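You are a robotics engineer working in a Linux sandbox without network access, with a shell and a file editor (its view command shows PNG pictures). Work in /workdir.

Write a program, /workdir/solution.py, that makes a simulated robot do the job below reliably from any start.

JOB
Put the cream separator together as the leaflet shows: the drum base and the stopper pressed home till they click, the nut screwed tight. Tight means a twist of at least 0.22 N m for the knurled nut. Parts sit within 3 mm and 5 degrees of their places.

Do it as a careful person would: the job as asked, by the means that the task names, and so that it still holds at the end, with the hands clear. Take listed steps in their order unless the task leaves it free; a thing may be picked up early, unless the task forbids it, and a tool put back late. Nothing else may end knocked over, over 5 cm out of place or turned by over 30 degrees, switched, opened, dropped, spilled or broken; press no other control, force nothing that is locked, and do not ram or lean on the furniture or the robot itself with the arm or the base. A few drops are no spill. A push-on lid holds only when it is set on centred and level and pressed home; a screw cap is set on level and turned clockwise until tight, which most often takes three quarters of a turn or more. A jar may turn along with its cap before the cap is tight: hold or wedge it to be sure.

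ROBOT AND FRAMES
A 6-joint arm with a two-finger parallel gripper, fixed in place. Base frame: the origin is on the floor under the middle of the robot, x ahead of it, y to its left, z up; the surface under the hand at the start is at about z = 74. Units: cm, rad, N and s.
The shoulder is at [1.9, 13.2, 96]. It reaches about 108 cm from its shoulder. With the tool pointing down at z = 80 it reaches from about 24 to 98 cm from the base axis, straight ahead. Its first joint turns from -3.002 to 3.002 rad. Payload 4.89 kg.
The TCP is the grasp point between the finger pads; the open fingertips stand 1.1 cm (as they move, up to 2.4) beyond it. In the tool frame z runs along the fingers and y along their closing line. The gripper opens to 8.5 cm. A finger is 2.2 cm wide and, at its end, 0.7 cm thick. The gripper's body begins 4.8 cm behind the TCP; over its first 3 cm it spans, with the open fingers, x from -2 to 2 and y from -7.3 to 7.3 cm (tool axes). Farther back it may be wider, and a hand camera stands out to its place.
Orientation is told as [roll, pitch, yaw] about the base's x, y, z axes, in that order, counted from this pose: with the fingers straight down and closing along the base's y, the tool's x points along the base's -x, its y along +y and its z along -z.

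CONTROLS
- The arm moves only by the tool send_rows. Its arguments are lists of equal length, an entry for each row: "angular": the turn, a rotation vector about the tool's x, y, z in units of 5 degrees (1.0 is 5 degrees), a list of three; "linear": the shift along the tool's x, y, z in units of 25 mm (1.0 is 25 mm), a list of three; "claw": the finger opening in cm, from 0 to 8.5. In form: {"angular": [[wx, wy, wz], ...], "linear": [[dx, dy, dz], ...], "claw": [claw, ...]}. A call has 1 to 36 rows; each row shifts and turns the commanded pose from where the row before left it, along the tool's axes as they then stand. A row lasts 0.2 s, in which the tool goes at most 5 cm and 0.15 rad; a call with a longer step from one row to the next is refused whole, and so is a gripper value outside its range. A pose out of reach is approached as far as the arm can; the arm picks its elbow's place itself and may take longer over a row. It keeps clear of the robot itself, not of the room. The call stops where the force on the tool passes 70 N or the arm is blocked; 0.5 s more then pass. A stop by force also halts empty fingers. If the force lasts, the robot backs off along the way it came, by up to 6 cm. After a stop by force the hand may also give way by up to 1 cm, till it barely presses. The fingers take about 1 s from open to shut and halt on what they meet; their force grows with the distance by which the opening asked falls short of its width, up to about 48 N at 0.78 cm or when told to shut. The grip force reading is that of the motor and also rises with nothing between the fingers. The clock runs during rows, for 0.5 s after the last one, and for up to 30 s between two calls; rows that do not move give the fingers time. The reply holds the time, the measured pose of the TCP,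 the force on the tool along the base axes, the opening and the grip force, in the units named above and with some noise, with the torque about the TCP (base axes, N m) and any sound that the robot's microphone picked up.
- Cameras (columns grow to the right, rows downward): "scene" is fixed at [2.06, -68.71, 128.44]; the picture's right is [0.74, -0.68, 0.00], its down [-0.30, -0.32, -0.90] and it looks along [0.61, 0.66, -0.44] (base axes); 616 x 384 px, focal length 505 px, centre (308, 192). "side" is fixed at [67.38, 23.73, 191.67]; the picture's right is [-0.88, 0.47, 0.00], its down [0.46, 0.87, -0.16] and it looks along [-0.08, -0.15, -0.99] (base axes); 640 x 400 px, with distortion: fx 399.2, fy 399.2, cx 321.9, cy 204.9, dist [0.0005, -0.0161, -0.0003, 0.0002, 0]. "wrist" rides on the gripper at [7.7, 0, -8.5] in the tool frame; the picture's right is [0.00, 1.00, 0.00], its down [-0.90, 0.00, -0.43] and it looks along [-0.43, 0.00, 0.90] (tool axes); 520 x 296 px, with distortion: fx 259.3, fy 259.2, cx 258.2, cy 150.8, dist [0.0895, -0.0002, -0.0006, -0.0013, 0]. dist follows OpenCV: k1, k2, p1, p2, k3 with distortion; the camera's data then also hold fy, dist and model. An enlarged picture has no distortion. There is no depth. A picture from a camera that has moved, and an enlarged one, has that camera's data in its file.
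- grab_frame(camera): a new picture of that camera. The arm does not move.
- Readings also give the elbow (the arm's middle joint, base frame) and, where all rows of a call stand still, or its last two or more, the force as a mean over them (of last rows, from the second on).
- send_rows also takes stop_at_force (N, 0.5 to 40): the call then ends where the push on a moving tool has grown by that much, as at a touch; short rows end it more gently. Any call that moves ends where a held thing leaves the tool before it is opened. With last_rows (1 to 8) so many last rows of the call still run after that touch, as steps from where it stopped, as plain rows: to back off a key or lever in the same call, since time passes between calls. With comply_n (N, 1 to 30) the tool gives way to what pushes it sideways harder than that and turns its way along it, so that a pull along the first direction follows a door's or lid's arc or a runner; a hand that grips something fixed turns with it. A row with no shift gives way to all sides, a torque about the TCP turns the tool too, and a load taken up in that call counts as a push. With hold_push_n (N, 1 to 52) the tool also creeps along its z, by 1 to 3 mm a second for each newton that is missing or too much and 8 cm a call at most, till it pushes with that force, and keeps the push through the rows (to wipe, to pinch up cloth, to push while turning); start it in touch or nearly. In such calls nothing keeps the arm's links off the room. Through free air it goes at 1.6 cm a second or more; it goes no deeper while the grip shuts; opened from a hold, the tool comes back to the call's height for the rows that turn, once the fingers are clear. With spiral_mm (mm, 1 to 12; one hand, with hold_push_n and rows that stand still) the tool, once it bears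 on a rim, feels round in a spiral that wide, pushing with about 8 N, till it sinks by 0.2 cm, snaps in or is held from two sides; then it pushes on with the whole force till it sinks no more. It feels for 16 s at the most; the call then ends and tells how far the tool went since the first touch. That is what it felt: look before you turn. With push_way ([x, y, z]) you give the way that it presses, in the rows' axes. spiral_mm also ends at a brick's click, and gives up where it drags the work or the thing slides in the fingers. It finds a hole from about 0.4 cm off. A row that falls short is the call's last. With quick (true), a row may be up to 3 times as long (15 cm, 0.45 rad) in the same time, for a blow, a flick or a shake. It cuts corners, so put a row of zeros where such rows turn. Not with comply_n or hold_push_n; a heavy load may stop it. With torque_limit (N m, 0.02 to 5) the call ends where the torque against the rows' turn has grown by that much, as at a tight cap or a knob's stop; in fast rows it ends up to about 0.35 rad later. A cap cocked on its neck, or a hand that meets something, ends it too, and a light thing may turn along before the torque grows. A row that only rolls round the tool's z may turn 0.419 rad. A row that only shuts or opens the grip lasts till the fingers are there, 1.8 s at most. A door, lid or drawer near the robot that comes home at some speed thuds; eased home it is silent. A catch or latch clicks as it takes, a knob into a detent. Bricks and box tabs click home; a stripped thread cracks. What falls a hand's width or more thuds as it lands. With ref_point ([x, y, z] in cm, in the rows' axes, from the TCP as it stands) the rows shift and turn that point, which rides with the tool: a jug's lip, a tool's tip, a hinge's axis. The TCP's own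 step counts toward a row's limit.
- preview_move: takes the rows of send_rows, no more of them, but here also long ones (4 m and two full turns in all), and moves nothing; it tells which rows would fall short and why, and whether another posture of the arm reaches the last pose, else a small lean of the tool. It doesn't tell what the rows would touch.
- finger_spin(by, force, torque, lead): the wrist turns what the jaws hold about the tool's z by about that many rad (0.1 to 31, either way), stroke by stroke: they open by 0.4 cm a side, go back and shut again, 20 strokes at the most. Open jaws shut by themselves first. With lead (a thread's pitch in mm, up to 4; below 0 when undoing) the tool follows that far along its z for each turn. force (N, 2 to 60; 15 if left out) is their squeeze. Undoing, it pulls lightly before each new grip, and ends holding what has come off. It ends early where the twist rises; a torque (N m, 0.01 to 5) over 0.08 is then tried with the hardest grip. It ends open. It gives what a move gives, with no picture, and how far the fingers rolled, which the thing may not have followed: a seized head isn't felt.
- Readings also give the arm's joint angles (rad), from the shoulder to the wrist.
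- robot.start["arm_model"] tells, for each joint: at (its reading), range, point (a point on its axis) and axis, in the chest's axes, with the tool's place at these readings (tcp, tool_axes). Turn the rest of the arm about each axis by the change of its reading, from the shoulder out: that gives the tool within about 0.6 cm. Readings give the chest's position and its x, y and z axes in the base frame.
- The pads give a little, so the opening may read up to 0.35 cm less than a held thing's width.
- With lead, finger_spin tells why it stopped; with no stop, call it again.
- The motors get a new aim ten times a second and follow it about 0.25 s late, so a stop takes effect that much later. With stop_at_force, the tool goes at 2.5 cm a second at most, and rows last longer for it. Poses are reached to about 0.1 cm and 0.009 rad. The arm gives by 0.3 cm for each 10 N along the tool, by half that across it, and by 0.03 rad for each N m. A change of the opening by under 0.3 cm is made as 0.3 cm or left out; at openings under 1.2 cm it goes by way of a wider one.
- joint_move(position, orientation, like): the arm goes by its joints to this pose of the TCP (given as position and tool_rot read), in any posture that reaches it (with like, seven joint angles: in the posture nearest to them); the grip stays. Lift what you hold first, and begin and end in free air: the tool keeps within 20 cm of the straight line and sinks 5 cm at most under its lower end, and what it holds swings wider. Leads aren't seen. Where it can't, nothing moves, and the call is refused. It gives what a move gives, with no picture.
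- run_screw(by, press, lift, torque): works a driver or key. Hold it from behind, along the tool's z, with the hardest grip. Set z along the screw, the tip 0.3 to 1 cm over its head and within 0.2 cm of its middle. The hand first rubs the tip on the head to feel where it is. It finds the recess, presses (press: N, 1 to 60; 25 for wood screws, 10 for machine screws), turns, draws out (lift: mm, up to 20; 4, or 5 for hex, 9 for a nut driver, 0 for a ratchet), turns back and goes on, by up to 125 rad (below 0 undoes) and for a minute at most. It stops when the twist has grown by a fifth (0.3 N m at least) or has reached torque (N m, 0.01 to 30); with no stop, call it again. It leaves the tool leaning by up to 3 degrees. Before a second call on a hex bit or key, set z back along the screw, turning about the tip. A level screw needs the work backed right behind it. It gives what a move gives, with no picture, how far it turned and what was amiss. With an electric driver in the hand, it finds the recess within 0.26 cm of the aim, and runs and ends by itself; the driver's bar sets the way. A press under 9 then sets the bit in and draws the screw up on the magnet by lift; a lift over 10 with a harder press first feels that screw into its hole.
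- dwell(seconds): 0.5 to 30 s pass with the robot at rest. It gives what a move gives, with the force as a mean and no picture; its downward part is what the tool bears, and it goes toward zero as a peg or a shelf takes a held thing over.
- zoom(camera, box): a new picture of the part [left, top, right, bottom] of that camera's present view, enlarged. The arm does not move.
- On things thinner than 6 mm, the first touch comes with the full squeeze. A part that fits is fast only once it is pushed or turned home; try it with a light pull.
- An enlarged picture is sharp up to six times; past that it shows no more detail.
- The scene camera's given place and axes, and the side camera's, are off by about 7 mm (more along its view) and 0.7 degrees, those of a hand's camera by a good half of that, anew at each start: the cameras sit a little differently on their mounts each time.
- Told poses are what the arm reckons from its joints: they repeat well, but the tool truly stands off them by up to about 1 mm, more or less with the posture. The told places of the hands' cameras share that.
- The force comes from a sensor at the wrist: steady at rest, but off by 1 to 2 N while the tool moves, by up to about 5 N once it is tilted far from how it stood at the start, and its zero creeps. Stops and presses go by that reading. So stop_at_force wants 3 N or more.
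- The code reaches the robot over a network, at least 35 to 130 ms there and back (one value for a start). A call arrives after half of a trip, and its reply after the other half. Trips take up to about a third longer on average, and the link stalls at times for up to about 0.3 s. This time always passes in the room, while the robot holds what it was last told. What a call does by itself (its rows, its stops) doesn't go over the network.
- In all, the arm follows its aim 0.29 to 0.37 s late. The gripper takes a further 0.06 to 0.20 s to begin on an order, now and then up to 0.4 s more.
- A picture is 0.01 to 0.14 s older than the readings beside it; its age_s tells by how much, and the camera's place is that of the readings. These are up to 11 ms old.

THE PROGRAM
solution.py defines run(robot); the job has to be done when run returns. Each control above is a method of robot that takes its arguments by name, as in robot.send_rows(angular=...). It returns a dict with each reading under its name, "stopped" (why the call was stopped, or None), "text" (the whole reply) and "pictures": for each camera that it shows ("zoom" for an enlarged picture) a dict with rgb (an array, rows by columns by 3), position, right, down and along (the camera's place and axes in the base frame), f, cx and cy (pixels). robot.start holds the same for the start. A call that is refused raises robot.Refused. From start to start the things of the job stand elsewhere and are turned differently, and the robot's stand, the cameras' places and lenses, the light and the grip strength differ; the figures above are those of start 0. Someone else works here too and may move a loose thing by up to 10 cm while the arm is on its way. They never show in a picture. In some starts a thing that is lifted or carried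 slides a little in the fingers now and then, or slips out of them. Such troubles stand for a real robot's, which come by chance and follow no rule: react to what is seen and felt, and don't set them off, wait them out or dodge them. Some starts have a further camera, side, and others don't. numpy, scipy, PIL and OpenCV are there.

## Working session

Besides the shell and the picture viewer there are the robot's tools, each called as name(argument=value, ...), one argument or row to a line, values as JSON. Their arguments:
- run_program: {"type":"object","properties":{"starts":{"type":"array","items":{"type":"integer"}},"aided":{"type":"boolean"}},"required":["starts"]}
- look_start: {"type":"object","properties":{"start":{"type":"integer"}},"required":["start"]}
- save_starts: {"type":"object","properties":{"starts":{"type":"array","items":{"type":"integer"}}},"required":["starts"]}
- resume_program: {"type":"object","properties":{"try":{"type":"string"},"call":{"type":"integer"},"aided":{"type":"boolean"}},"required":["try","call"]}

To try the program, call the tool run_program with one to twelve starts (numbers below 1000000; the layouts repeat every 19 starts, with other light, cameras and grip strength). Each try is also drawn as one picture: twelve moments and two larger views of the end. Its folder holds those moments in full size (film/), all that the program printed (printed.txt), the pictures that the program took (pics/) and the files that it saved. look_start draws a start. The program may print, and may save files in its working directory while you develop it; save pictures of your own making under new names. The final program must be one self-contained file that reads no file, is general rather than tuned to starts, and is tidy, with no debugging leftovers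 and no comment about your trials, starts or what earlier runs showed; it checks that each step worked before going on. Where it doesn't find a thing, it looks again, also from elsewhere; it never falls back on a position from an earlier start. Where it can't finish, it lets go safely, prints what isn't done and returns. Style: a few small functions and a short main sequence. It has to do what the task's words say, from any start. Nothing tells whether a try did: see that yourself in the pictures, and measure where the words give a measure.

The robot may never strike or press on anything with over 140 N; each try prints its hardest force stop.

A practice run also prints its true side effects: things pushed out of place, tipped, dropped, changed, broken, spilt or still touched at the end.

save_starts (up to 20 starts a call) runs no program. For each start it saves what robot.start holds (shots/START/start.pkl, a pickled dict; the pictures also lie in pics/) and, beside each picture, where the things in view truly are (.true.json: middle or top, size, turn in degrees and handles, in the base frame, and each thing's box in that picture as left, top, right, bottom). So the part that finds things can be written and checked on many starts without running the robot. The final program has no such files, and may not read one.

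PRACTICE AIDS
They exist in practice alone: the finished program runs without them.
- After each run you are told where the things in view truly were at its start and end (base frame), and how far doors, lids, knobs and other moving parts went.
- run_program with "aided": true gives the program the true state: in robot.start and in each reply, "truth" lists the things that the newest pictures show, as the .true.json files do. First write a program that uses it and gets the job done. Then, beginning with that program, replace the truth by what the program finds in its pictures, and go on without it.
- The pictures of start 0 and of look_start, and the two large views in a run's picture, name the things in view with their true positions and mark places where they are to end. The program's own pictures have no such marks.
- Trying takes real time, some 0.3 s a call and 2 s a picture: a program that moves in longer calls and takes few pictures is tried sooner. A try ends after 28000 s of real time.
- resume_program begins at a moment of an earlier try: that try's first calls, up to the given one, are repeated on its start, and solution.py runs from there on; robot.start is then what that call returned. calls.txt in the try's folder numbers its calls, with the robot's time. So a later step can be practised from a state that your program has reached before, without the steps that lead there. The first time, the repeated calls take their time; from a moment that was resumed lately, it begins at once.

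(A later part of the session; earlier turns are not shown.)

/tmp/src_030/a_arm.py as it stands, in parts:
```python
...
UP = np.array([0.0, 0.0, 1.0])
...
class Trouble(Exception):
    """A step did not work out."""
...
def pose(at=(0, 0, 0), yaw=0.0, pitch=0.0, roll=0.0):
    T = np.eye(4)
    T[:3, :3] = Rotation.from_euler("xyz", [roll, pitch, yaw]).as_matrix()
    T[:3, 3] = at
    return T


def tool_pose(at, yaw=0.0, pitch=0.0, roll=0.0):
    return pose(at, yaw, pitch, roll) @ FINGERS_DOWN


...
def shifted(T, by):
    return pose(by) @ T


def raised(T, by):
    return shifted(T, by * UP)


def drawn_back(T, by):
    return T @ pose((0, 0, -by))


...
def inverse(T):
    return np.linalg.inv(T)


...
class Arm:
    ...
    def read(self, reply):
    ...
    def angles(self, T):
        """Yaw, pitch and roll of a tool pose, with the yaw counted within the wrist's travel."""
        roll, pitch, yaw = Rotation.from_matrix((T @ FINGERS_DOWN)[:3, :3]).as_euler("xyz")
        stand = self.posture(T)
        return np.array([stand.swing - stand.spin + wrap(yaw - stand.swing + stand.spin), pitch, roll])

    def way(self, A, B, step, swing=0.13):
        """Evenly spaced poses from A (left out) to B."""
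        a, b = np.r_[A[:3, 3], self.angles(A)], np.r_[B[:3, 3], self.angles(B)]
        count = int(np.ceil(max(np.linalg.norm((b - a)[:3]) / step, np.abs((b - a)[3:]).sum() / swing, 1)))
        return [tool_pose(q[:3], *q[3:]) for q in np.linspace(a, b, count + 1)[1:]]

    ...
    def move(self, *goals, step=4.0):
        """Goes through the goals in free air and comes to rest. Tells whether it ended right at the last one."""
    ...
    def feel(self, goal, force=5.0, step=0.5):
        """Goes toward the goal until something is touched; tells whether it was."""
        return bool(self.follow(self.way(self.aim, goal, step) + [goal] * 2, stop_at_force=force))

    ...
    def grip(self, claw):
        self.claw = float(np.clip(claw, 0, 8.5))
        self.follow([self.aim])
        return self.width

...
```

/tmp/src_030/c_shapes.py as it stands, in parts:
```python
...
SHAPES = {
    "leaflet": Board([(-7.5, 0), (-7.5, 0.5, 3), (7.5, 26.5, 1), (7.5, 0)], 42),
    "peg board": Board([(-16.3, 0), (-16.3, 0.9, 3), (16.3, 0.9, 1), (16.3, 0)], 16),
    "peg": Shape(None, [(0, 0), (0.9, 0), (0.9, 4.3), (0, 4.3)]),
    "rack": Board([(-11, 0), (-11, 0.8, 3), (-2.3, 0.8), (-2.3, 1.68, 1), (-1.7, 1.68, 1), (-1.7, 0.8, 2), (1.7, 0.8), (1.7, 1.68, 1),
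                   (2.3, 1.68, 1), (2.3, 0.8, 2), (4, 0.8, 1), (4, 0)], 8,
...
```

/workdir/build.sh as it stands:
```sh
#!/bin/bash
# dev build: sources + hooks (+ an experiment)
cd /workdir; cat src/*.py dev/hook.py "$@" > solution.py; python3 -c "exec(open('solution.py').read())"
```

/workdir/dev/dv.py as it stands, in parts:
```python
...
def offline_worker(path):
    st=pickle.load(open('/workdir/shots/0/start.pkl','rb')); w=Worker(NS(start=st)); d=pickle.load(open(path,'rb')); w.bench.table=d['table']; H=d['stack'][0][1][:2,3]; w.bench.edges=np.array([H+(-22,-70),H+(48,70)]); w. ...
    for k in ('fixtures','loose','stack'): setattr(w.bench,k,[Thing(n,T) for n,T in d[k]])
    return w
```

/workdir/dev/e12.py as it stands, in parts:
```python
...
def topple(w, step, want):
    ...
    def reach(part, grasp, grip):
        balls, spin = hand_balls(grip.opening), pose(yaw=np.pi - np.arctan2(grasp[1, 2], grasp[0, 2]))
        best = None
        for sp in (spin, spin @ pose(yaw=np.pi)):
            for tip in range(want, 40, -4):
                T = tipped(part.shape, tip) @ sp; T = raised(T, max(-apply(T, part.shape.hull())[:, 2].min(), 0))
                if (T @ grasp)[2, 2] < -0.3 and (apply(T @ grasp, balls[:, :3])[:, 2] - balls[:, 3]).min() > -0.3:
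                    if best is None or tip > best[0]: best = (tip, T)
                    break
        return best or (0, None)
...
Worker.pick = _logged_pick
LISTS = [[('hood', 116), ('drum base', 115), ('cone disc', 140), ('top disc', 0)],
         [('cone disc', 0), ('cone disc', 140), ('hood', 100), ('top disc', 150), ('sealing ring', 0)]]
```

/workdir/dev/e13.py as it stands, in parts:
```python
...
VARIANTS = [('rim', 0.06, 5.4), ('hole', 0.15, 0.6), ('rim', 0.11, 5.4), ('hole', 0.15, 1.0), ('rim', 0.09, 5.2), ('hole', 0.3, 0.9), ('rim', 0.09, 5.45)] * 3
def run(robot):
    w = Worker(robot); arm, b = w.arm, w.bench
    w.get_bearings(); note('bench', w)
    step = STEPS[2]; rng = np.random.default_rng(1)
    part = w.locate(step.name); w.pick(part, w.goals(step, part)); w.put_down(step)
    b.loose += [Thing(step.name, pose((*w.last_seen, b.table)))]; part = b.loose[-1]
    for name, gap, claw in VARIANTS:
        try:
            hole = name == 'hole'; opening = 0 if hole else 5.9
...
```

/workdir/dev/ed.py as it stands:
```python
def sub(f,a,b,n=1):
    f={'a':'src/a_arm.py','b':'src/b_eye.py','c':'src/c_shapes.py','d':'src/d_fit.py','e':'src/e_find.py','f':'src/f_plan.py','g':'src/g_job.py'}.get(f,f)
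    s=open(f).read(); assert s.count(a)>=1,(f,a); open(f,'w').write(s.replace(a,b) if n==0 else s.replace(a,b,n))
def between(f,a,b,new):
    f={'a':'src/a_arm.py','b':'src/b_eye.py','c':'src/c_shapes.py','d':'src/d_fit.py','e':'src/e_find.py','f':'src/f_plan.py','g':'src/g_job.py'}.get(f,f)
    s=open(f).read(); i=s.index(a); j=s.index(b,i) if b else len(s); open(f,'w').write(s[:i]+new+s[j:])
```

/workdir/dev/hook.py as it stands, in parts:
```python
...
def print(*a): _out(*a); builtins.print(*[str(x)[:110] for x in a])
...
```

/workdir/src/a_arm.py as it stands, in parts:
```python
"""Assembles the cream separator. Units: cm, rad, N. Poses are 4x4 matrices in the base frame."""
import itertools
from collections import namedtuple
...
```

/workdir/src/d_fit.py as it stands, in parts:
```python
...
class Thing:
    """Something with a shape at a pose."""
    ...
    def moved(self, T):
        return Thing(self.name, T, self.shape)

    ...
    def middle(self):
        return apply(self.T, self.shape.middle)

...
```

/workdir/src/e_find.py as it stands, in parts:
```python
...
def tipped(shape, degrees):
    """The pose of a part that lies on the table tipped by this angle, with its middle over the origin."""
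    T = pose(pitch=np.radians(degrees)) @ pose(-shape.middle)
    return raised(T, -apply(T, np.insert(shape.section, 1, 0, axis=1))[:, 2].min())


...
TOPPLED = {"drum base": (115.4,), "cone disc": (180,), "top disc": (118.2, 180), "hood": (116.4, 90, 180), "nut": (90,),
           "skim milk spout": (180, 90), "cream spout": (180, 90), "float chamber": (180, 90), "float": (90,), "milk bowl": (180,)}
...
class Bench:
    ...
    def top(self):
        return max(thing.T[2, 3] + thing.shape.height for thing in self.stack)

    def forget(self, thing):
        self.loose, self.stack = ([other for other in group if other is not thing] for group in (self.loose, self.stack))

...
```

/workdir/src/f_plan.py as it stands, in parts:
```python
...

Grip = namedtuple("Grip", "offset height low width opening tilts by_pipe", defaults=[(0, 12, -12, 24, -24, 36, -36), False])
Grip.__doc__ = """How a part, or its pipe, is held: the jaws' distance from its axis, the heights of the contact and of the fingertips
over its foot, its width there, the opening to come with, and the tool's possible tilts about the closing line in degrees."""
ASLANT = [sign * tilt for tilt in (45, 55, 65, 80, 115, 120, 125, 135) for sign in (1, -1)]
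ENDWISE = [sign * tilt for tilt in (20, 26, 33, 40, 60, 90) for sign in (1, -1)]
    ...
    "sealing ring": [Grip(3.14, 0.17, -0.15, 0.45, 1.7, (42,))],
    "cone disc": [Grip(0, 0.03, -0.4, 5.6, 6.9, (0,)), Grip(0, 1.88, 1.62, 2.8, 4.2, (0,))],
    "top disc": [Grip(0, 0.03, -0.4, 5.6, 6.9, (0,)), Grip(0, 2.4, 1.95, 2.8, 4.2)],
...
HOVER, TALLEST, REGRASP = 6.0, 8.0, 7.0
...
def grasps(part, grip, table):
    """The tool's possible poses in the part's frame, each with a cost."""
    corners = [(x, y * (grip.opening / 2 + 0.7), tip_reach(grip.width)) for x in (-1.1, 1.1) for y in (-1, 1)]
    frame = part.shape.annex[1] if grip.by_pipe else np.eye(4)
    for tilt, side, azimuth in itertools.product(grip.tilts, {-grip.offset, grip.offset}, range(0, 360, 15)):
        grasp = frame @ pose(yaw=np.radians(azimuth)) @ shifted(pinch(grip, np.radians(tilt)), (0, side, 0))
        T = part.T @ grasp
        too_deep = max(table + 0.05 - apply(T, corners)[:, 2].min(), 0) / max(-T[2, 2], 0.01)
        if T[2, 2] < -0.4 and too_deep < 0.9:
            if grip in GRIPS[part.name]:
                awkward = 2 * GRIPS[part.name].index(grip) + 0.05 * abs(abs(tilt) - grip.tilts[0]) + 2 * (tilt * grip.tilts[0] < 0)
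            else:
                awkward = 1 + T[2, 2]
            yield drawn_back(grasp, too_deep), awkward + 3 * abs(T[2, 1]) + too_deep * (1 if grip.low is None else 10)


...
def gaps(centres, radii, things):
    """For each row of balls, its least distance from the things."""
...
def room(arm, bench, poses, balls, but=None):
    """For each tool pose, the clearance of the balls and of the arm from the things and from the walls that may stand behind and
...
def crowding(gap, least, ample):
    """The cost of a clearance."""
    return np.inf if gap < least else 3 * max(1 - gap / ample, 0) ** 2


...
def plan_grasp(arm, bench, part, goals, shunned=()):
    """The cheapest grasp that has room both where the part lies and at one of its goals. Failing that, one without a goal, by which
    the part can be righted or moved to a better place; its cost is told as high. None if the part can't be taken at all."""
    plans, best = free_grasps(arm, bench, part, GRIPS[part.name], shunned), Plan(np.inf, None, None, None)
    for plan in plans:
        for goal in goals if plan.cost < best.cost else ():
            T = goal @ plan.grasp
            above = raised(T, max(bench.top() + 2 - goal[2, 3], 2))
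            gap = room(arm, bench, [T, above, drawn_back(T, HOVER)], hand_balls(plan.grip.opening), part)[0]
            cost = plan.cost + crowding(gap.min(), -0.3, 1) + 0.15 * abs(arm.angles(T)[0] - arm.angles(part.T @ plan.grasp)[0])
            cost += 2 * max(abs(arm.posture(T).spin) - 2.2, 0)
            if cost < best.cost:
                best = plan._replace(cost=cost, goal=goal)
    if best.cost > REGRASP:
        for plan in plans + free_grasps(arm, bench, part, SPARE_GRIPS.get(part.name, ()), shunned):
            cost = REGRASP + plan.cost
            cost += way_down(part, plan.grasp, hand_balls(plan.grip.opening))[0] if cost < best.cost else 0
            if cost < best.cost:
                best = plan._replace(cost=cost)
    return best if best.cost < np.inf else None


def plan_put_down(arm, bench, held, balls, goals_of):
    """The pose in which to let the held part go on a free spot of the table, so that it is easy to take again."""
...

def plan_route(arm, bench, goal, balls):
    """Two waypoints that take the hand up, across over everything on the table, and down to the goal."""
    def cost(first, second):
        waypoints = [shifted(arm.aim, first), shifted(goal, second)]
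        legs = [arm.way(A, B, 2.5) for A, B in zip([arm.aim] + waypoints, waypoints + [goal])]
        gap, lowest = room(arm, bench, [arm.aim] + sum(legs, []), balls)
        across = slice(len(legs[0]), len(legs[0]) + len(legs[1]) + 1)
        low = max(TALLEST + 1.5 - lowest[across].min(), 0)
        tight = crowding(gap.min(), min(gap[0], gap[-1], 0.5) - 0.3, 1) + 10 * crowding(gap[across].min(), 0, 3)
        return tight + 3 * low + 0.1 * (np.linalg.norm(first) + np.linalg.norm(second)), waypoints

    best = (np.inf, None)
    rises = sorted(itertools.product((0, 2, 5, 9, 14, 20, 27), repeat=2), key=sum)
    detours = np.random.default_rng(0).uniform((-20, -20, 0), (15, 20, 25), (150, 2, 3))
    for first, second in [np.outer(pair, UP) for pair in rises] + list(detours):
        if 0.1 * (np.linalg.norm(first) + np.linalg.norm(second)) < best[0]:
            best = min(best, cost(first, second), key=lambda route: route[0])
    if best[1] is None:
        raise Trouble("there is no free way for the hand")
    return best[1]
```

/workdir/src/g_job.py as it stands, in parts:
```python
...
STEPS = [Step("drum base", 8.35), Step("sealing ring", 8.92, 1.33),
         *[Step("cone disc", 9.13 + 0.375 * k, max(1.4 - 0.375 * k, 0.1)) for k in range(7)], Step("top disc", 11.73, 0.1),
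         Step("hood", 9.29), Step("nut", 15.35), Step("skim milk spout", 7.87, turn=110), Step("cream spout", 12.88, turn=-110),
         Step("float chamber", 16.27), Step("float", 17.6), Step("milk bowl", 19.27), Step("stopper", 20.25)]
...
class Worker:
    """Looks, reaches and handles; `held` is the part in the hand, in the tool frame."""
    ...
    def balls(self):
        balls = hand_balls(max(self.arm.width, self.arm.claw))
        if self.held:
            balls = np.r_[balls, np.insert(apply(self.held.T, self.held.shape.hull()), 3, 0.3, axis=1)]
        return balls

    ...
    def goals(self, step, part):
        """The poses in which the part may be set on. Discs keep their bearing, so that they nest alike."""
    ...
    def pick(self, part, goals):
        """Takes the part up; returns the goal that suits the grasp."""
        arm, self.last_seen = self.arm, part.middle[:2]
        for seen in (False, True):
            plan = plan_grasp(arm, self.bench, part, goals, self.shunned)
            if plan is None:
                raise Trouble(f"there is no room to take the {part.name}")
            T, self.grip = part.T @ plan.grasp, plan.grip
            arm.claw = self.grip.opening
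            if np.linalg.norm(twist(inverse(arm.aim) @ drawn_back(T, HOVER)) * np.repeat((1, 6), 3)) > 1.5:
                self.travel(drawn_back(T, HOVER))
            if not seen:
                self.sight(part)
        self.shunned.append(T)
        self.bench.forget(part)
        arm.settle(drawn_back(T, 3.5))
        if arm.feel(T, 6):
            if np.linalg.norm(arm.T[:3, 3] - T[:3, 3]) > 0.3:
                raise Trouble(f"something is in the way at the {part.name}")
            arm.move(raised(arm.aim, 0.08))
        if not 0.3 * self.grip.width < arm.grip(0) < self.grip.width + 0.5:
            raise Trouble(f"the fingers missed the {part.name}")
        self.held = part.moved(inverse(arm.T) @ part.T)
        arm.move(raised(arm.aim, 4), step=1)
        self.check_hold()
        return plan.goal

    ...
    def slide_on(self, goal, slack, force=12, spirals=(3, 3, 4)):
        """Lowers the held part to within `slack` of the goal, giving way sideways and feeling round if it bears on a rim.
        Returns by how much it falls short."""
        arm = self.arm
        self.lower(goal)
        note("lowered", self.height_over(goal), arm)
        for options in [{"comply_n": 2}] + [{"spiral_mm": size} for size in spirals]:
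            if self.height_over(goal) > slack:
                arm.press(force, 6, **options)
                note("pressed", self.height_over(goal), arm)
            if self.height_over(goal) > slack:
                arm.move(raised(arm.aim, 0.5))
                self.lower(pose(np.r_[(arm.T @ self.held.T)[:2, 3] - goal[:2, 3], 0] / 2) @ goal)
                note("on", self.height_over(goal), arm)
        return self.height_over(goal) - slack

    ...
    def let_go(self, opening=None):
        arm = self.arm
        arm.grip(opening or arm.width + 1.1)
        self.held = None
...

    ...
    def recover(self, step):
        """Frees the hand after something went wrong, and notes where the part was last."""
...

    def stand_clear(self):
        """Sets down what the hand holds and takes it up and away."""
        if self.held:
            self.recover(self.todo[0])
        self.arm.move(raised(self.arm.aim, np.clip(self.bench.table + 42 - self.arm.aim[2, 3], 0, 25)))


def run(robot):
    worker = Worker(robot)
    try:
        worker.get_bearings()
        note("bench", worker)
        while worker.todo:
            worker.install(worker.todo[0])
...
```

```bash
cd /workdir; cp -r src /tmp/src_036; cat > /tmp/e.py <<'EOF'
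exec(open('dev/ed.py').read())
between('f','Grip = namedtuple(','ASLANT =','''Grip = namedtuple("Grip", "offset height low width opening tilts by_pipe inside", defaults=[(0, 12, -12, 24, -24, 36, -36), False, False])
Grip.__doc__ = """How a part, or its pipe, is held: the jaws' distance from its axis, the heights of the contact and of the fingertips
over its foot, its width there, the opening to come with, and the tool's possible tilts about the closing line in degrees.
A grip from inside spreads the fingers' corners in the part's hole."""
''')
sub('f','Grip(0, 1.88, 1.62, 2.8, 4.2, (0,))]','Grip(0, 1.38, 1.38, 0.7, 0, (42,), inside=True)]')
sub('f','''            T = goal @ plan.grasp
            above''','''            if plan.grip.inside:
                goal = raised(goal, bench.top() + 0.1 - plan.grip.low - goal[2, 3])
            T = goal @ plan.grasp
            above''')
between('f','def plan_route(',None,'''def plan_route(arm, bench, goal, balls):
    """Waypoints that take the hand up, across over everything on the table, and down to the goal. A hand that can't get across
    at its tilt is set upright on the way."""
    def cost(first, second, upright):
        ends = [shifted(arm.aim, first), shifted(goal, second)]
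        waypoints = [ends[0], *(tool_pose(T[:3, 3], arm.angles(T)[0]) for T in ends * upright), ends[1]]
        legs = [arm.way(A, B, 2.5) for A, B in zip([arm.aim] + waypoints, waypoints + [goal])]
        gap, lowest = room(arm, bench, [arm.aim] + sum(legs, []), balls)
        across = slice(len(legs[0]), -len(legs[-1]))
        low = max(TALLEST + 1.5 - lowest[across].min(), 0)
        tight = crowding(gap.min(), min(gap[0], gap[-1], 0.5) - 0.3, 1) + 10 * crowding(gap[across].min(), 0, 3)
        return tight + 3 * low + 0.1 * (np.linalg.norm(first) + np.linalg.norm(second)), waypoints

    best = (np.inf, None)
    rises = sorted(itertools.product((0, 2, 5, 9, 14, 20, 27), repeat=2), key=sum)
    detours = np.random.default_rng(0).uniform((-20, -20, 0), (15, 20, 25), (150, 2, 3))
    for upright in (False, True):
        for first, second in [np.outer(pair, UP) for pair in rises] + list(detours):
            if 0.1 * (np.linalg.norm(first) + np.linalg.norm(second)) < best[0]:
                best = min(best, cost(first, second, upright), key=lambda route: route[0])
        if best[1]:
            return best[1]
    raise Trouble("there is no free way for the hand")
''')
sub('g','''        if not 0.3 * self.grip.width < arm.grip(0) < self.grip.width + 0.5:''','''        if not 0.3 * self.grip.width < arm.grip(self.grip.width * self.grip.inside) < self.grip.width + 0.5:''')
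sub('g','''        arm = self.arm
        arm.grip(opening or arm.width + 1.1)
''','''        arm = self.arm
        arm.grip(0 if self.held and self.grip.inside else opening or arm.width + 1.1)
''')
EOF
python3 /tmp/e.py; cat dev/z4.py; cat dev/dv.py | head -60
```

```text
"""offline: plans for toppled parts"""
exec(open('dev/dv.py').read())
w=offline_worker('runs/030_start16/bench.pkl'); b=w.bench; rng=np.random.default_rng(int(sys.argv[1]))
for name in sys.argv[2:] or TOPPLED:
  step=[s for s in STEPS if s.name==name][0]; orig=[p for p in b.loose if p.name==name][0]; b.forget(orig)
  for ang in TOPPLED.get(name,(0,)):
    out=[]
    for k in range(3):
        while True:
            part=Thing(name,pose((*rng.uniform((48,-45),(78,30)),b.table),rng.uniform(0,6.3))@tipped(SHAPES[name],ang)@pose(yaw=rng.uniform(1.2,5)))
            if gaps(part.middle[None,None],0,b.things)[0]>min(8,part.shape.bound+2): break
        t=time.time(); p=plan_grasp(w.arm,b,part,w.goals(step,part))
        if p is None: out.append('none'); continue
        s='%.1f w%.1f hand%.0f'%(p.cost,p.grip.width,180-np.degrees(lean(part.T@p.grasp)))
        if p.goal is None:
            c,T,R=way_down(part,p.grasp,hand_balls(p.grip.opening)); s+=' tip%.0f hand%.0f'%(np.degrees(lean(T)),180-np.degrees(lean(T@p.grasp)))
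            if k==0:
                w.held=part.moved(inverse(p.grasp)); w.arm.width=p.grip.width; w.arm.claw=0
                try: P=plan_put_down(w.arm,b,w.held,w.balls(),lambda q:w.goals(step,q)); s+=' at%s'%P[:2,3].round()
                except Trouble as e: s+=' '+str(e)
        out.append(s+' %.0fs'%(time.time()-t))
    print(name,ang,' | '.join(out))
  b.loose.append(orig)
"""offline helpers"""
import pickle, sys, glob, time
from types import SimpleNamespace as NS
from PIL import Image
for f in sorted(glob.glob('/workdir/src/[a-y]_*.py')): exec(compile(open(f).read(), f, 'exec'))
def note(*a): pass
def mkview(pic, T, width, corr=None):
    eye = NS(arm=NS(T=T, width=width), correction=np.eye(4) if corr is None else corr)
    return View(pic, eye)
def draw(view, things, scale=2, gamma=0.8, cover=()):
    im = cv2.resize((255*(view.rgb/255.)**gamma).astype('uint8'), None, fx=scale, fy=scale, interpolation=cv2.INTER_CUBIC)
    for th in things:
        p, t = visible_edges(view, th, cover)
        if not len(p): continue
        uv, n = view.trace(p, t); off = view.edge_offsets(uv, n, 3); tol=max(.7,.02*view.pixels_per_cm(th.middle))
        for q, o in zip(uv, off): cv2.circle(im, tuple(np.round((q+.5)*scale-.5).astype(int).tolist()), 1, (0,255,0) if abs(o) < tol else (255,0,255), -1)
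    return im
def sheet(ims, out='/workdir/pics/a.png', cols=3):
    h=max(i.shape[0] for i in ims); w=max(i.shape[1] for i in ims); M=np.zeros((h*((len(ims)+cols-1)//cols), w*cols, 3),'uint8')
    for k,i in enumerate(ims): M[k//cols*h:k//cols*h+i.shape[0], k%cols*w:k%cols*w+i.shape[1]]=i
    Image.fromarray(M).save(out)
def ps(T): return np.r_[T[:3,3], np.degrees(T[:2,2]), np.degrees(heading(T))].round(2).tolist()
import json
TN={'drum hood':'hood','yellow float':'float'}
def true_pose(t):
    n=TN.get(t['name'],t['name']); yaw=np.radians(t['yaw']); c=np.array(t['centre'],float); c[2]=t['foot_top_z'][0]
    off={'skim milk spout':3.0,'cream spout':2.25}.get(n,0); c[:2]-=off*np.array([np.cos(yaw),np.sin(yaw)])
    return n,pose(c,yaw)
def start_view(s):
    d=pickle.load(open(f'/workdir/shots/{s}/start.pkl','rb')); p=dict(d['pictures']['wrist'])
    K=np.array([[p['f'],0,p['cx']],[0,p['fy'],p['cy']],[0,0,1]]); p['rgb']=cv2.undistort(p['rgb'],K,p['dist'])
    return mkview(p,tool_pose(d['position'],*d['tool_rot'][::-1]),8.5),[true_pose(t) for t in json.load(open(f'/workdir/shots/{s}/pics/000_wrist.true.json'))['things']]
def load_survey(s, run='019'):
    d=pickle.load(open(f'/workdir/runs/{run}_start{s}/log.pkl','rb')); eye=NS(arm=NS(T=None,width=8.5),correction=np.eye(4)); views=[]
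    for v in d['views']:
        eye.arm.T=v['tool']; t=v['told']
        views.append(View(dict(rgb=v['rgb'],f=v['f'],cx=v['centre'][0]+.5,cy=v['centre'][1]+.5,position=t[:3,3],right=t[:3,0],down=t[:3,1],along=t[:3,2]),eye))
    return views, eye
def truth(s):
    out=[]
    for cam in ('side','scene','wrist'):
        try: ts=json.load(open(f'/workdir/shots/{s}/pics/000_{cam}.true.json'))['things']
        except Exception: continue
        for t in ts:
            n,T=true_pose(t)
            if not any(n==m and apart(T,U)<1 for m,U in out): out.append((n,T))
    return out
def load_pics(run, corr=None):
    """the zoom pictures of a run, with the tool pose from the nominal mount"""
    eye=NS(arm=NS(T=None,width=8.5),correction=np.eye(4) if corr is None else corr); out=[]
    st=pickle.load(open('/workdir/shots/0/start.pkl','rb')); mount=inverse(tool_pose(st['position'],*st['tool_rot'][::-1]))@camera_pose(st['pictures']['wrist'])
    for f in sorted(glob.glob(f'/workdir/runs/{run}/pics/*_zoom.json')):
        p=json.load(open(f)); p['rgb']=np.array(Image.open(f[:-4]+'png').convert('RGB')); eye.arm.T=camera_pose(p)@inverse(mount); out.append(View(p,eye))
    return out,eye
def undump(v, eye):
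    eye.arm.T=v['tool']; eye.arm.width=v['width']; t=v['told']
    return View(dict(rgb=v['rgb'],f=v['f'],cx=v['centre'][0]+.5,cy=v['centre'][1]+.5,position=t[:3,3],right=t[:3,0],down=t[:3,1],along=t[:3,2]),eye)
def new_eye(corr=None): return NS(arm=NS(T=None,width=8.5),correction=np.eye(4) if corr is None else corr)
def offline_worker(path):
    st=pickle.load(open('/workdir/shots/0/start.pkl','rb')); w=Worker(NS(start=st)); d=pickle.load(open(path,'rb')); w.bench.table=d['table']; H=d['stack'][0][1][:2,3]; w.bench.edges=np.array([H+(-22,-70),H+(48,70)]); w.arm.shoulder=d['shoulder']
```

```bash
cd /workdir; sed -i 's/for ang in TOPPLED.get(name,(0,)):/for ang in (0,)*("disc" in name)+TOPPLED.get(name,()):/' dev/z4.py; python3 dev/z4.py 1 "cone disc" "top disc" hood "drum base"
```

```text
cone disc 0 3.7 w0.7 hand42 0s | 3.8 w0.7 hand42 0s | 4.1 w0.7 hand42 0s
cone disc 180 14.3 w5.6 hand45 tip66 hand69 at[ 52. -31.] 1s | 13.7 w5.6 hand45 tip66 hand69 0s | 15.2 w5.6 hand45 tip66 hand69 0s
top disc 0 2.0 w2.8 hand0 0s | 2.0 w2.8 hand0 0s | 2.0 w2.8 hand0 0s
top disc 118.2 9.5 w5.6 hand41 tip18 hand62 at[ 51. -38.] 2s | 8.6 w5.6 hand39 tip18 hand62 0s | 11.0 w5.6 hand39 tip18 hand62 0s
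top disc 180 14.2 w5.6 hand65 tip60 hand55 at[ 55. -38.] 3s | 14.2 w5.6 hand65 tip60 hand55 0s | 16.6 w5.6 hand45 tip118 hand17 0s
hood 116.4 15.6 w6.8 hand6 tip116 hand1 at[64. 18.] 2s | 8.3 w6.8 hand52 tip0 hand65 0s | 9.2 w6.8 hand37 tip24 hand56 0s
hood 90 3.5 w6.8 hand56 0s | 2.4 w6.8 hand54 0s | 7.7 w6.8 hand26 tip0 hand65 0s
hood 180 15.6 w6.8 hand45 tip116 hand19 at[64. 22.] 2s | 15.6 w6.8 hand45 tip116 hand19 0s | 15.6 w6.8 hand45 tip116 hand19 0s
drum base 115.4 8.2 w1.8 hand36 tip15 hand65 at[ 51. -38.] 2s | 8.2 w1.8 hand36 tip15 hand65 0s | 8.6 w1.8 hand35 tip15 hand65 0s
```

```bash
cd /workdir; python3 - <<'EOF'
s=open('dev/e12.py').read()
i=s.index('LISTS = [[')
s=s[:i]+'''LISTS = [[('hood', 116), ('cone disc', 0), ('cone disc', 0), ('top disc', 0)],
         [('cone disc', 140), ('drum base', 115), ('hood', 100), ('top disc', 150), ('cone disc', 0)]]
_install = Worker.install
def _short(w, step):
    if step.name == 'nut': raise Trouble('enough')
    _install(w, step)
Worker.install = _short
'''
open('dev/e12.py','w').write(s)
EOF
./build.sh dev/e12.py
```

```text
(no output)
```

run_program(
  starts=[45,47],
  aided=true,
)

```text
start 45: the program ran to its end; ended at 927 s after 415 calls; force stops 0; side effects: none; picture: runs/037_start45/film.png
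truly, at the start (base frame, cm): sealing ring middle [65.2, 28.6, 75.9], turned -90.0 degrees; cone disc middle [45.3, 38.7, 77.1], turned -91.0 degrees; cone disc middle [45.2, 30.2, 77.1], turned -91.0 degrees; cone disc middle [45.0, 21.7, 77.1], turned -91.0 degrees; cone disc middle [44.9, 13.2, 77.1], turned -91.0 degrees; cone disc middle [53.8, 38.6, 77.1], turned -91.0 degrees; cone disc middle [53.7, 30.1, 77.1], turned -91.0 degrees; cone disc middle [53.5, 21.6, 77.1], turned -91.0 degrees; top disc middle [53.4, 13.1, 77.5], turned -91.0 degrees; drum hood middle [72.3, 19.1, 77.0], turned -99.0 degrees; skim milk spout middle [51.6, -22.4, 76.9], turned 108.0 degrees; cream spout middle [51.9, -49.8, 76.1], turned 111.0 degrees; float chamber middle [46.2, -1.7, 75.9], turned 19.0 degrees; yellow float middle [82.0, -11.1, 74.8], turned -110.0 degrees; milk bowl middle [73.8, -32.6, 77.5], turned 32.0 degrees; drum base middle [68.4, 8.7, 77.9], turned -85.0 degrees
truly, at the end (base frame, cm): sealing ring middle [58.9, -5.0, 83.1], turned -89.0 degrees; cone disc middle [59.0, -5.0, 85.3], turned 85.0 degrees; cone disc middle [59.0, -5.0, 86.0], turned -91.0 degrees; cone disc middle [59.0, -5.0, 84.5], turned 105.0 degrees; cone disc middle [59.0, -5.0, 84.2], turned -92.0 degrees; cone disc middle [59.0, -5.0, 86.4], turned -91.0 degrees; cone disc middle [59.0, -5.0, 85.6], turned -90.0 degrees; cone disc middle [59.0, -5.0, 84.9], turned -92.0 degrees; top disc middle [59.0, -5.0, 87.1], turned 29.0 degrees; drum hood middle [59.0, -4.9, 86.3], turned 7.0 degrees; skim milk spout middle [51.6, -22.4, 76.9], turned 108.0 degrees; cream spout middle [51.9, -49.8, 76.1], turned 111.0 degrees; float chamber middle [46.2, -1.7, 75.9], turned 19.0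 degrees; yellow float middle [82.0, -11.1, 74.8], turned -110.0 degrees; milk bowl middle [73.8, -32.6, 77.5], turned 32.0 degrees; drum base middle [59.0, -5.0, 86.3], turned -86.0 degrees
Going over it again, as the arm was stopped on its way: stopped in row 4: the held thing left the tool; the co
Going over it again, as the cone disc doesn't sit right in the fingers.
Going over it again, as the hood can only be set on from a better place.
Stopped, as enough. Not put on: nut, skim milk spout, cream spout, float chamber, float, milk bowl, stopper.

start 47: the program ran to its end; ended at 1125 s after 493 calls; force stops 0; side effects: none; picture: runs/037_start47/film.png
truly, at the start (base frame, cm): sealing ring middle [66.8, 35.8, 75.9], turned -100.0 degrees; cone disc middle [45.2, 40.2, 77.1], turned -93.0 degrees; cone disc middle [44.8, 31.7, 77.1], turned -93.0 degrees; cone disc middle [44.4, 23.2, 77.1], turned -93.0 degrees; cone disc middle [44.0, 14.7, 77.1], turned -93.0 degrees; cone disc middle [53.7, 39.8, 77.1], turned -93.0 degrees; cone disc middle [53.3, 31.3, 77.1], turned -93.0 degrees; cone disc middle [52.8, 22.8, 77.1], turned -93.0 degrees; top disc middle [52.4, 14.3, 77.5], turned -93.0 degrees; drum hood middle [69.8, 23.5, 77.0], turned -27.0 degrees; skim milk spout middle [55.2, -19.0, 76.9], turned 40.0 degrees; cream spout middle [44.4, -42.0, 76.1], turned 126.0 degrees; float chamber middle [79.2, -20.6, 75.9], turned 66.0 degrees; yellow float middle [70.8, -7.9, 74.8], turned 173.0 degrees; milk bowl middle [67.0, -42.6, 77.5], turned -33.0 degrees; drum base middle [65.7, 11.6, 77.9], turned -55.0 degrees
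truly, at the end (base frame, cm): sealing ring middle [58.9, 0.0, 83.1], turned -97.0 degrees; cone disc middle [59.0, 0.0, 86.0], turned -93.0 degrees; cone disc middle [59.0, 0.0, 84.2], turned 115.0 degrees; cone disc middle [59.0, 0.0, 85.2], turned -94.0 degrees; cone disc middle [59.0, 0.0, 84.5], turned -93.0 degrees; cone disc middle [59.0, 0.0, 86.4], turned 141.0 degrees; cone disc middle [59.0, 0.0, 85.6], turned -93.0 degrees; cone disc middle [59.0, 0.0, 84.9], turned -93.0 degrees; top disc middle [59.0, 0.0, 87.1], turned 85.0 degrees; drum hood middle [59.1, 0.0, 86.3], turned -126.0 degrees; skim milk spout middle [55.2, -19.0, 76.9], turned 40.0 degrees; cream spout middle [44.4, -42.0, 76.1], turned 126.0 degrees; float chamber middle [79.2, -20.6, 75.9], turned 66.0 degrees; yellow float middle [70.8, -7.9, 74.8], turned 173.0 degrees; milk bowl middle [67.0, -42.6, 77.5], turned -33.0 degrees; drum base middle [59.0, 0.0, 86.3], turned -115.0 degrees
Going over it again, as the arm was stopped on its way: stopped in row 4: the held thing left the tool; the co
Going over it again, as the cone disc can only be set on from a better place.
Going over it again, as the arm was stopped on its way: stopped in row 5: the held thing left the tool; the co
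Going over it again, as the top disc can only be set on from a better place.
Going over it again, as the hood can only be set on from a better place.
Stopped, as enough. Not put on: nut, skim milk spout, cream spout, float chamber, float, milk bowl, stopper.
```

```bash
cd /workdir; for s in 45 47; do echo "--- $s"; grep -v 'calibrate\|^corr\|sight.* 0\.[789]\|hold.* 0\.[789]\|lowered -*0\.[01]\|inspect.* 0\.[789].* d \[-*0.0[0-9]*, -*0.0[0-9]*, -*0.[01]' runs/037_start$s/notes.txt | cut -c1-170; done
```

```text
--- 45
#5 study hood 0.83 d [-0.02, 0.06, 0.08] rot [-1.0, -1.0, -0.7]
== toppled hood at tip 116 t 203.8
#10 study cone disc 0.84 d [0.0, 0.0, 0.08] rot [0.1, 0.0, 0.0]
#15 study cone disc 0.90 d [-0.01, 0.01, 0.08] rot [0.2, -0.0, 0.0]
#20 study top disc 0.82 d [-0.01, -0.01, 0.08] rot [0.0, -0.3, 0.0]
== job begins [('stopper', 85), ('hood', 116)]
   lowered 0.39 [t391 F[-0.2, -0.7, -0.2] w1.77 9: touch; the commanded pose now lies on the row's ]
   in hand 0.17 [t392 F[-1.3, -0.3, 18.2] w1.77  ]
   click 15 0.03 [t404 F[-3.1, 0.6, 14.2] w0.00  ]
   click 25 0.02 [t406 F[-3.3, 0.4, 23.8] w0.00  ]
   click 35 -0.10 [t409 F[-6.8, 2.4, 34.9] w0.00  ['heard: snap']]
   ring -0.05 [t445 F[-0.9, 1.3, -0.7] w0.43  ]
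#30 inspect sealing ring 0.78 d [-0.12, -0.04, 0.05] rot [0.1, -0.0, 0.0]
   trouble [t468 F[0.1, -0.3, -0.7] w0.00 4: the held thing left the tool; the commanded pos ]
Going over it again, as the arm was stopped on its way: stopped in row 4: the held thing left the tool; the commanded pose is now the measured one.
#34 study cone disc 0.80 d [0.02, -0.01, 0.05] rot [0.6, -0.0, 0.0]
#36 hold cone disc 0.07 d [0.2, 0.08, -0.22] rot [-1.1, 1.3, -0.0]
   trouble [t506 F[0.0, 0.8, -1.6] w0.81  ]
Going over it again, as the cone disc doesn't sit right in the fingers.
#39 study cone disc 0.89 d [0.01, -0.02, 0.06] rot [-0.4, -0.3, -0.0]
== picked cone disc lying at 0 z 0.06 grip 0.7 w 0.56 hand 43 goal tip 0 t 592.4
== picked cone disc lying at 0 z 0.08 grip 0.7 w 0.78 hand 42 goal tip 0 t 654.9
== picked top disc lying at 0 z 0.09 grip 2.8 w 2.73 hand 0 goal tip 0 t 788.8
== picked hood lying at 116 z 4.36 grip 6.8 w 6.76 hand 52 no goal tip 0 t 825.1
   trouble [t825 F[-2.0, -1.5, 0.9] w6.76  ]
Going over it again, as the hood can only be set on from a better place.
#84 study hood 0.94 d [0.0, 0.0, 0.09] rot [-0.1, 0.1, 0.0]
   lowered 0.21 [t916 F[0.3, 0.4, 1.3] w6.76  ]
Stopped, as enough. Not put on: nut, skim milk spout, cream spout, float chamber, float, milk bowl, stopper.
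--- 47
#5 study cone disc 0.82 d [-0.0, 0.05, 0.15] rot [0.1, 1.0, 0.0]
== toppled cone disc at tip 116 t 189.9
== could not topple drum base there is no free way for the hand
#12 study hood 0.89 d [-0.0, 0.06, 0.04] rot [-1.9, -2.2, -1.3]
== toppled hood at tip 100 t 294.7
#17 study drum base 0.29 d [-0.6, -0.09, -0.04] rot [1.5, -1.4, 0.7]
#17 study drum base 0.00 d [0.0, 0.0, 0.0] rot [0.0, 0.0, -0.0]
#17 study drum base 0.00 d [0.0, 0.0, 0.0] rot [0.0, 0.0, 0.0]
#20 study top disc 0.77 d [0.04, 0.02, 0.03] rot [-2.3, -2.2, 0.3]
== toppled top disc at tip 118 t 378.5
#25 study drum base 0.94 d [3.06, -1.27, -3.99] rot [-26.3, -113.1, 16.6]
#28 study cone disc 0.86 d [-0.05, 0.02, 0.1] rot [0.3, -0.3, 0.0]
== job begins [('stopper', 85), ('cone disc', 179), ('hood', 117), ('top disc', 120)]
   lowered 0.33 [t478 F[0.0, 0.4, 0.7] w1.79 10: touch; the commanded pose now lies on the row' ]
   in hand 0.10 [t480 F[-0.9, 1.2, 19.1] w1.79  ]
   click 15 0.05 [t491 F[-1.4, 0.9, 14.7] w0.00  ]
   click 25 -0.07 [t493 F[-5.4, 1.3, 26.2] w0.00  ['heard: snap']]
   ring -0.29 [t529 F[-1.3, 1.5, 0.3] w0.44  ]
#38 inspect sealing ring 0.76 d [-0.12, -0.06, 0.08] rot [0.3, -0.3, -0.0]
   trouble [t551 F[-0.3, 0.2, 0.3] w0.00 4: the held thing left the tool; the commanded pos ]
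Going over it again, as the arm was stopped on its way: stopped in row 4: the held thing left the tool; the commanded pose is now the measured one.
#42 study cone disc 0.71 d [0.56, 0.12, -2.11] rot [-0.2, 0.0, -0.0]
== picked cone disc lying at 0 z 0.02 grip 0.7 w 0.52 hand 42 goal tip 0 t 590.3
#45 hold cone disc 1.00 d [0.02, -0.01, 0.12] rot [-0.8, -0.9, 0.0]
   lowered 3.81 [t692 F[-0.4, -0.1, 0.0] w5.76 9: touch; the commanded pose now lies on the row's ]
   pressed 2.82 [t694 F[-0.7, 0.1, 0.7] w5.76  ]
   on -0.02 [t698 F[0.0, -0.1, 0.3] w5.76  ]
== picked cone disc lying at 179 z 2.14 grip 5.6 w 5.56 hand 65 no goal tip 60 t 784.1
   trouble [t784 F[-1.4, -0.1, -0.5] w5.56  ]
Going over it again, as the cone disc can only be set on from a better place.
#77 study cone disc 0.85 d [-0.09, 0.05, 0.13] rot [0.4, -0.2, 0.0]
   trouble [t836 F[-0.6, 0.0, 0.1] w0.00 5: the held thing left the tool; the commanded pos ]
Going over it again, as the arm was stopped on its way: stopped in row 5: the held thing left the tool; the commanded pose is now the measured one.
#81 study cone disc 0.81 d [-0.02, 0.04, 0.08] rot [0.3, -0.2, 0.0]
== picked cone disc lying at 0 z 0.07 grip 0.7 w 0.72 hand 42 goal tip 0 t 873.6
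#86 inspect cone disc 0.61 d [-0.17, -0.06, 0.27] rot [-3.6, 0.1, 0.0]
   tamp -0.11 [t906 F[-0.2, -0.1, 1.4] w2.08 5: touch; the commanded pose now lies on the row's ]
== picked top disc lying at 120 z 2.55 grip 5.6 w 5.76 hand 41 no goal tip 18 t 928.9
   trouble [t929 F[-0.9, -1.1, -0.7] w5.76  ]
Going over it again, as the top disc can only be set on from a better place.
#93 study top disc 0.81 d [-0.03, 0.03, 0.1] rot [-0.3, -0.5, -0.0]
== picked top disc lying at 1 z 0.07 grip 2.8 w 2.76 hand 1 goal tip 0 t 990.8
== picked hood lying at 117 z 4.33 grip 6.8 w 6.68 hand 52 no goal tip 0 t 1028.4
   trouble [t1028 F[-1.7, 0.3, -1.2] w6.68  ]
Going over it again, as the hood can only be set on from a better place.
#103 study hood 0.92 d [-0.03, 0.05, 0.08] rot [-0.2, 0.1, -0.0]
Stopped, as enough. Not put on: nut, skim milk spout, cream spout, float chamber, float, milk bowl, stopper.
```

```bash
cd /workdir; grep -B2 "left the tool; the commanded pos \]" runs/037_start4[57]/notes.txt | cut -c1-150; grep -A12 -m1 " 44[5-9]\.[0-9] s" runs/037_start45/calls.txt | tr '\n' ';'; cat > dev/z5.py <<'EOF'
"""offline: routes for righting toppled parts"""
exec(open('dev/dv.py').read())
w=offline_worker(sys.argv[1]); b=w.bench; rng=np.random.default_rng(int(sys.argv[2])); home=w.arm.aim; H=b.stack[0].T[:2,3]
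for name in sys.argv[3:] or TOPPLED:
  step=[s for s in STEPS if s.name==name][0]; orig=[p for p in b.loose if p.name==name][0]; b.forget(orig)
  for ang in TOPPLED.get(name,(0,)):
    out=[]
    for k in range(4):
        while True:
            part=Thing(name,pose((*(H+rng.uniform((-12,-35),(22,35))),b.table),rng.uniform(0,6.3))@tipped(SHAPES[name],ang)@pose(yaw=rng.uniform(1.2,5)))
            if gaps(part.middle[None,None],0,b.things)[0]>min(8,part.shape.bound+2): break
        w.arm.aim=home; w.held=None; t=time.time(); p=plan_grasp(w.arm,b,part,w.goals(step,part)); stage='to'
        if p is None: out.append('none'); continue
        try:
            T=part.T@p.grasp; w.arm.width=w.arm.claw=p.grip.opening; plan_route(w.arm,b,drawn_back(T,HOVER),w.balls())
            w.arm.aim=raised(T,4); w.held=part.moved(inverse(p.grasp)); w.arm.width=p.grip.width; w.arm.claw=0; stage='place'
            G=raised(p.goal,8) if p.goal is not None else plan_put_down(w.arm,b,w.held,w.balls(),lambda q:w.goals(step,q)); stage='carry'
            r=plan_route(w.arm,b,raised(G@p.grasp,4),w.balls()); stage='back'
            w.arm.aim=drawn_back(G@p.grasp,HOVER); w.held=None; plan_route(w.arm,b,home,w.balls())
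            out.append('ok%d'%len(r))
        except Trouble as e: out.append('FAIL '+stage)
    print(name,ang,' | '.join(out),flush=True)
  b.loose.append(orig)
EOF
(python3 dev/z5.py runs/037_start47/bench.pkl 1 > /tmp/z5a 2>&1 || true) & ls runs/030_start16/bench.pkl; python3 dev/z5.py runs/030_start16/bench.pkl 2 > /tmp/z5b 2>&1; wait; paste /tmp/z5a /tmp/z5b | cut -c1-200
```

```text
runs/037_start45/notes.txt-#30 inspect sealing ring 0.78 d [-0.12, -0.04, 0.05] rot [0.1, -0.0, 0.0]
runs/037_start45/notes.txt-#31 sight cone disc 0.82 d [0.02, -0.02, 0.01] rot [0.0, 0.0, 0.0]
runs/037_start45/notes.txt:   trouble [t468 F[0.1, -0.3, -0.7] w0.00 4: the held thing left the tool; the commanded pos ]
--
runs/037_start47/notes.txt-#38 inspect sealing ring 0.76 d [-0.12, -0.06, 0.08] rot [0.3, -0.3, -0.0]
runs/037_start47/notes.txt-#39 sight cone disc 0.88 d [-0.02, 0.02, -0.01] rot [-0.0, 0.0, -0.0]
runs/037_start47/notes.txt:   trouble [t551 F[-0.3, 0.2, 0.3] w0.00 4: the held thing left the tool; the commanded pos ]
--
runs/037_start47/notes.txt-#77 study cone disc 0.85 d [-0.09, 0.05, 0.13] rot [0.4, -0.2, 0.0]
runs/037_start47/notes.txt-#78 sight cone disc 0.90 d [0.01, -0.03, -0.03] rot [-0.0, 0.0, 0.0]
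runs/037_start47/notes.txt:   trouble [t836 F[-0.6, 0.0, 0.1] w0.00 5: the held thing left the tool; the commanded pos ]
185 445.1 s send_rows;186 446.2 s send_rows;187 448.3 s send_rows;188 452.5 s send_rows;189 452.5 s zoom;190 455.5 s send_rows;191 455.6 s zoom;192 460.1 s send_rows;193 460.1 s zoom;194 461.7 s send_rows;195 464.4 s send_rows;196 466.6 s send_rows;197 467.8 s send_rows;runs/030_start16/bench.pkl
drum base 115.4 ok2 | ok2 | ok2 | ok2	drum base 115.4 ok2 | ok2 | ok2 | ok2
cone disc 180 ok2 | ok2 | ok2 | ok2	cone disc 180 ok2 | ok2 | ok2 | ok2
top disc 118.2 ok2 | ok2 | ok2 | ok2	top disc 118.2 ok2 | ok2 | ok2 | ok2
top disc 180 ok2 | ok2 | ok2 | ok2	top disc 180 ok2 | ok2 | ok2 | ok2
hood 116.4 ok2 | ok2 | ok2 | ok2	hood 116.4 ok2 | ok2 | ok2 | ok2
hood 90 ok2 | ok2 | ok2 | ok2	hood 90 ok2 | ok2 | ok2 | ok2
hood 180 ok2 | ok2 | ok2 | ok2	hood 180 ok2 | ok2 | ok2 | ok2
nut 90 ok2 | ok2 | ok2 | ok2	nut 90 ok2 | ok2 | ok2 | ok2
skim milk spout 180 ok2 | ok2 | ok2 | ok2	skim milk spout 180 ok2 | ok2 | ok2 | ok2
skim milk spout 90 ok2 | ok2 | ok2 | ok2	skim milk spout 90 ok2 | ok2 | ok2 | ok2
cream spout 180 ok2 | FAIL place | ok2 | ok2	cream spout 180 ok2 | ok2 | ok2 | ok2
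cream spout 90 FAIL place | ok2 | ok2 | FAIL place	cream spout 90 ok2 | ok2 | ok2 | ok2
float chamber 180 none | none | none | none	float chamber 180 none | none | none | none
float chamber 90 ok2 | ok2 | ok2 | ok2	float chamber 90 ok2 | ok2 | ok2 | ok2
float 90 ok2 | ok2 | ok2 | ok2	float 90 ok2 | ok2 | ok2 | ok2
milk bowl 180 none | none | none | none	milk bowl 180 none | none | none | none
```

```bash
cd /workdir; cat > /tmp/e.py <<'EOF'
exec(open('dev/ed.py').read())
sub('f','too_deep < 0.9:','too_deep < (0.9 if tilt else 0.2):')
sub('f','Grip(0, 1.38, 1.38, 0.7, 0, (42,), inside=True)','Grip(0, 1.38, 1.38, 0.62, 0, (42,), inside=True)')
s=open('dev/e12.py').read()
i=s.index('LISTS = [[')
s=s[:i].replace('(T @ grasp)[2, 2] < -0.3','(T @ grasp)[2, 2] < -0.5')+'''LISTS = [[('drum base', 100), ('cone disc', 0), ('cone disc', 0), ('float', 90)],
         [('drum base', 100), ('cone disc', 0), ('cone disc', 0), ('cream spout', 150), ('nut', 90)]]
'''
open('dev/e12.py','w').write(s)
between('g','    def stand_clear(self):','def run(robot)','''    def stand_clear(self):
        """Sets down what the hand holds, right below if there is no better way, and takes the hand up and away."""
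        arm = self.arm
        if self.held:
            with contextlib.suppress(Trouble):
                self.recover(self.todo[0])
        if self.held:
            arm.feel(raised(arm.aim, self.bench.table - arm.aim[2, 3]), 4)
            self.let_go()
        arm.move(raised(arm.aim, np.clip(self.bench.table + 42 - arm.aim[2, 3], 0, 25)))


''')
sub('a','import itertools','import contextlib\nimport itertools')
EOF
python3 /tmp/e.py; ./build.sh dev/e12.py
```

```text
(no output)
```

run_program(
  starts=[42,25],
  aided=true,
)

```text
start 42: the program ran to its end; ended at 1344 s after 542 calls; force stops 0; side effects: none; picture: runs/038_start42/film.png
truly, at the start (base frame, cm): sealing ring middle [75.2, 29.2, 75.9], turned -108.0 degrees; cone disc middle [54.4, 33.2, 77.1], turned -88.0 degrees; cone disc middle [54.6, 24.7, 77.1], turned -88.0 degrees; cone disc middle [54.8, 16.2, 77.1], turned -88.0 degrees; cone disc middle [55.1, 7.7, 77.1], turned -88.0 degrees; cone disc middle [62.8, 33.4, 77.1], turned -88.0 degrees; cone disc middle [63.1, 24.9, 77.1], turned -88.0 degrees; cone disc middle [63.3, 16.4, 77.1], turned -88.0 degrees; top disc middle [63.6, 7.9, 77.5], turned -88.0 degrees; drum hood middle [85.4, 12.6, 77.0], turned -94.0 degrees; skim milk spout middle [58.7, -9.7, 76.9], turned 58.0 degrees; cream spout middle [56.3, -43.7, 76.1], turned -29.0 degrees; float chamber middle [79.5, -25.1, 75.9], turned -59.0 degrees; yellow float middle [82.9, -7.5, 74.8], turned -116.0 degrees; milk bowl middle [79.8, -49.9, 77.5], turned 121.0 degrees; drum base middle [80.2, 1.7, 77.9], turned -97.0 degrees
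truly, at the end (base frame, cm): sealing ring middle [69.0, -10.0, 83.1], turned -110.0 degrees; cone disc middle [69.0, -10.0, 86.3], turned -86.0 degrees; cone disc middle [69.0, -10.0, 85.9], turned -86.0 degrees; cone disc middle [69.0, -10.0, 85.6], turned -86.0 degrees; cone disc middle [69.0, -10.0, 84.5], turned -87.0 degrees; cone disc middle [69.0, -10.0, 84.1], turned 100.0 degrees; cone disc middle [69.0, -10.0, 84.8], turned 21.0 degrees; cone disc middle [69.0, -10.0, 85.2], turned -86.0 degrees; top disc middle [69.0, -10.0, 87.1], turned -88.0 degrees; drum hood middle [69.0, -10.0, 86.3], turned -94.0 degrees; skim milk spout middle [67.9, -7.2, 84.7], turned 110.0 degrees; cream spout middle [68.1, -12.1, 88.9], turned -112.0 degrees; float chamber middle [69.0, -10.1, 92.1], turned -60.0 degrees; yellow float middle [69.0, -10.1, 92.3], turned 20.0 degrees; milk bowl middle [68.9, -10.2, 96.7], turned 120.0 degrees; drum base middle [69.0, -10.0, 86.3], turned 161.0 degrees
Going over it again, as the drum base can only be set on from a better place.
Going over it again, as the float can only be set on from a better place.
The separator is put together.

start 25: the program ran to its end; ended at 1434 s after 559 calls; force stops 0; side effects: none; picture: runs/038_start25/film.png
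truly, at the start (base frame, cm): sealing ring middle [68.7, 33.9, 75.9], turned -64.0 degrees; cone disc middle [43.3, 39.6, 77.1], turned -87.0 degrees; cone disc middle [43.7, 31.1, 77.1], turned -87.0 degrees; cone disc middle [44.1, 22.6, 77.1], turned -87.0 degrees; cone disc middle [44.5, 14.1, 77.1], turned -87.0 degrees; cone disc middle [51.8, 40.0, 77.1], turned -87.0 degrees; cone disc middle [52.2, 31.5, 77.1], turned -87.0 degrees; cone disc middle [52.6, 23.0, 77.1], turned -87.0 degrees; top disc middle [53.0, 14.5, 77.5], turned -87.0 degrees; drum hood middle [65.5, 21.9, 77.0], turned -117.0 degrees; skim milk spout middle [47.2, -15.5, 76.9], turned 6.0 degrees; cream spout middle [44.5, -42.6, 76.1], turned -146.0 degrees; float chamber middle [64.6, -20.3, 75.9], turned -95.0 degrees; yellow float middle [81.1, -19.0, 74.8], turned 173.0 degrees; milk bowl middle [68.5, -41.1, 77.5], turned 153.0 degrees; drum base middle [70.5, 10.3, 77.9], turned 169.0 degrees
truly, at the end (base frame, cm): sealing ring middle [58.9, 0.0, 83.1], turned -75.0 degrees; cone disc middle [59.0, 0.0, 86.3], turned -89.0 degrees; cone disc middle [59.0, 0.0, 85.6], turned -89.0 degrees; cone disc middle [59.0, 0.0, 84.1], turned 141.0 degrees; cone disc middle [59.0, 0.0, 84.5], turned 5.0 degrees; cone disc middle [59.0, 0.0, 85.9], turned -89.0 degrees; cone disc middle [59.0, 0.0, 85.2], turned -89.0 degrees; cone disc middle [59.0, 0.0, 84.8], turned -90.0 degrees; top disc middle [59.0, 0.1, 87.1], turned -89.0 degrees; drum hood middle [59.1, 0.0, 86.3], turned -117.0 degrees; skim milk spout middle [58.0, 2.9, 84.7], turned 109.0 degrees; cream spout middle [58.3, -2.1, 88.9], turned -110.0 degrees; float chamber middle [59.1, 0.0, 92.1], turned -94.0 degrees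; yellow float middle [59.2, 0.0, 92.3], turned 173.0 degrees; milk bowl middle [59.1, -0.1, 96.7], turned 155.0 degrees; drum base middle [59.0, 0.0, 86.3], turned 168.0 degrees
Going over it again, as the nut can only be set on from a better place.
Going over it again, as the cream spout can only be set on from a better place.
The separator is put together.
```

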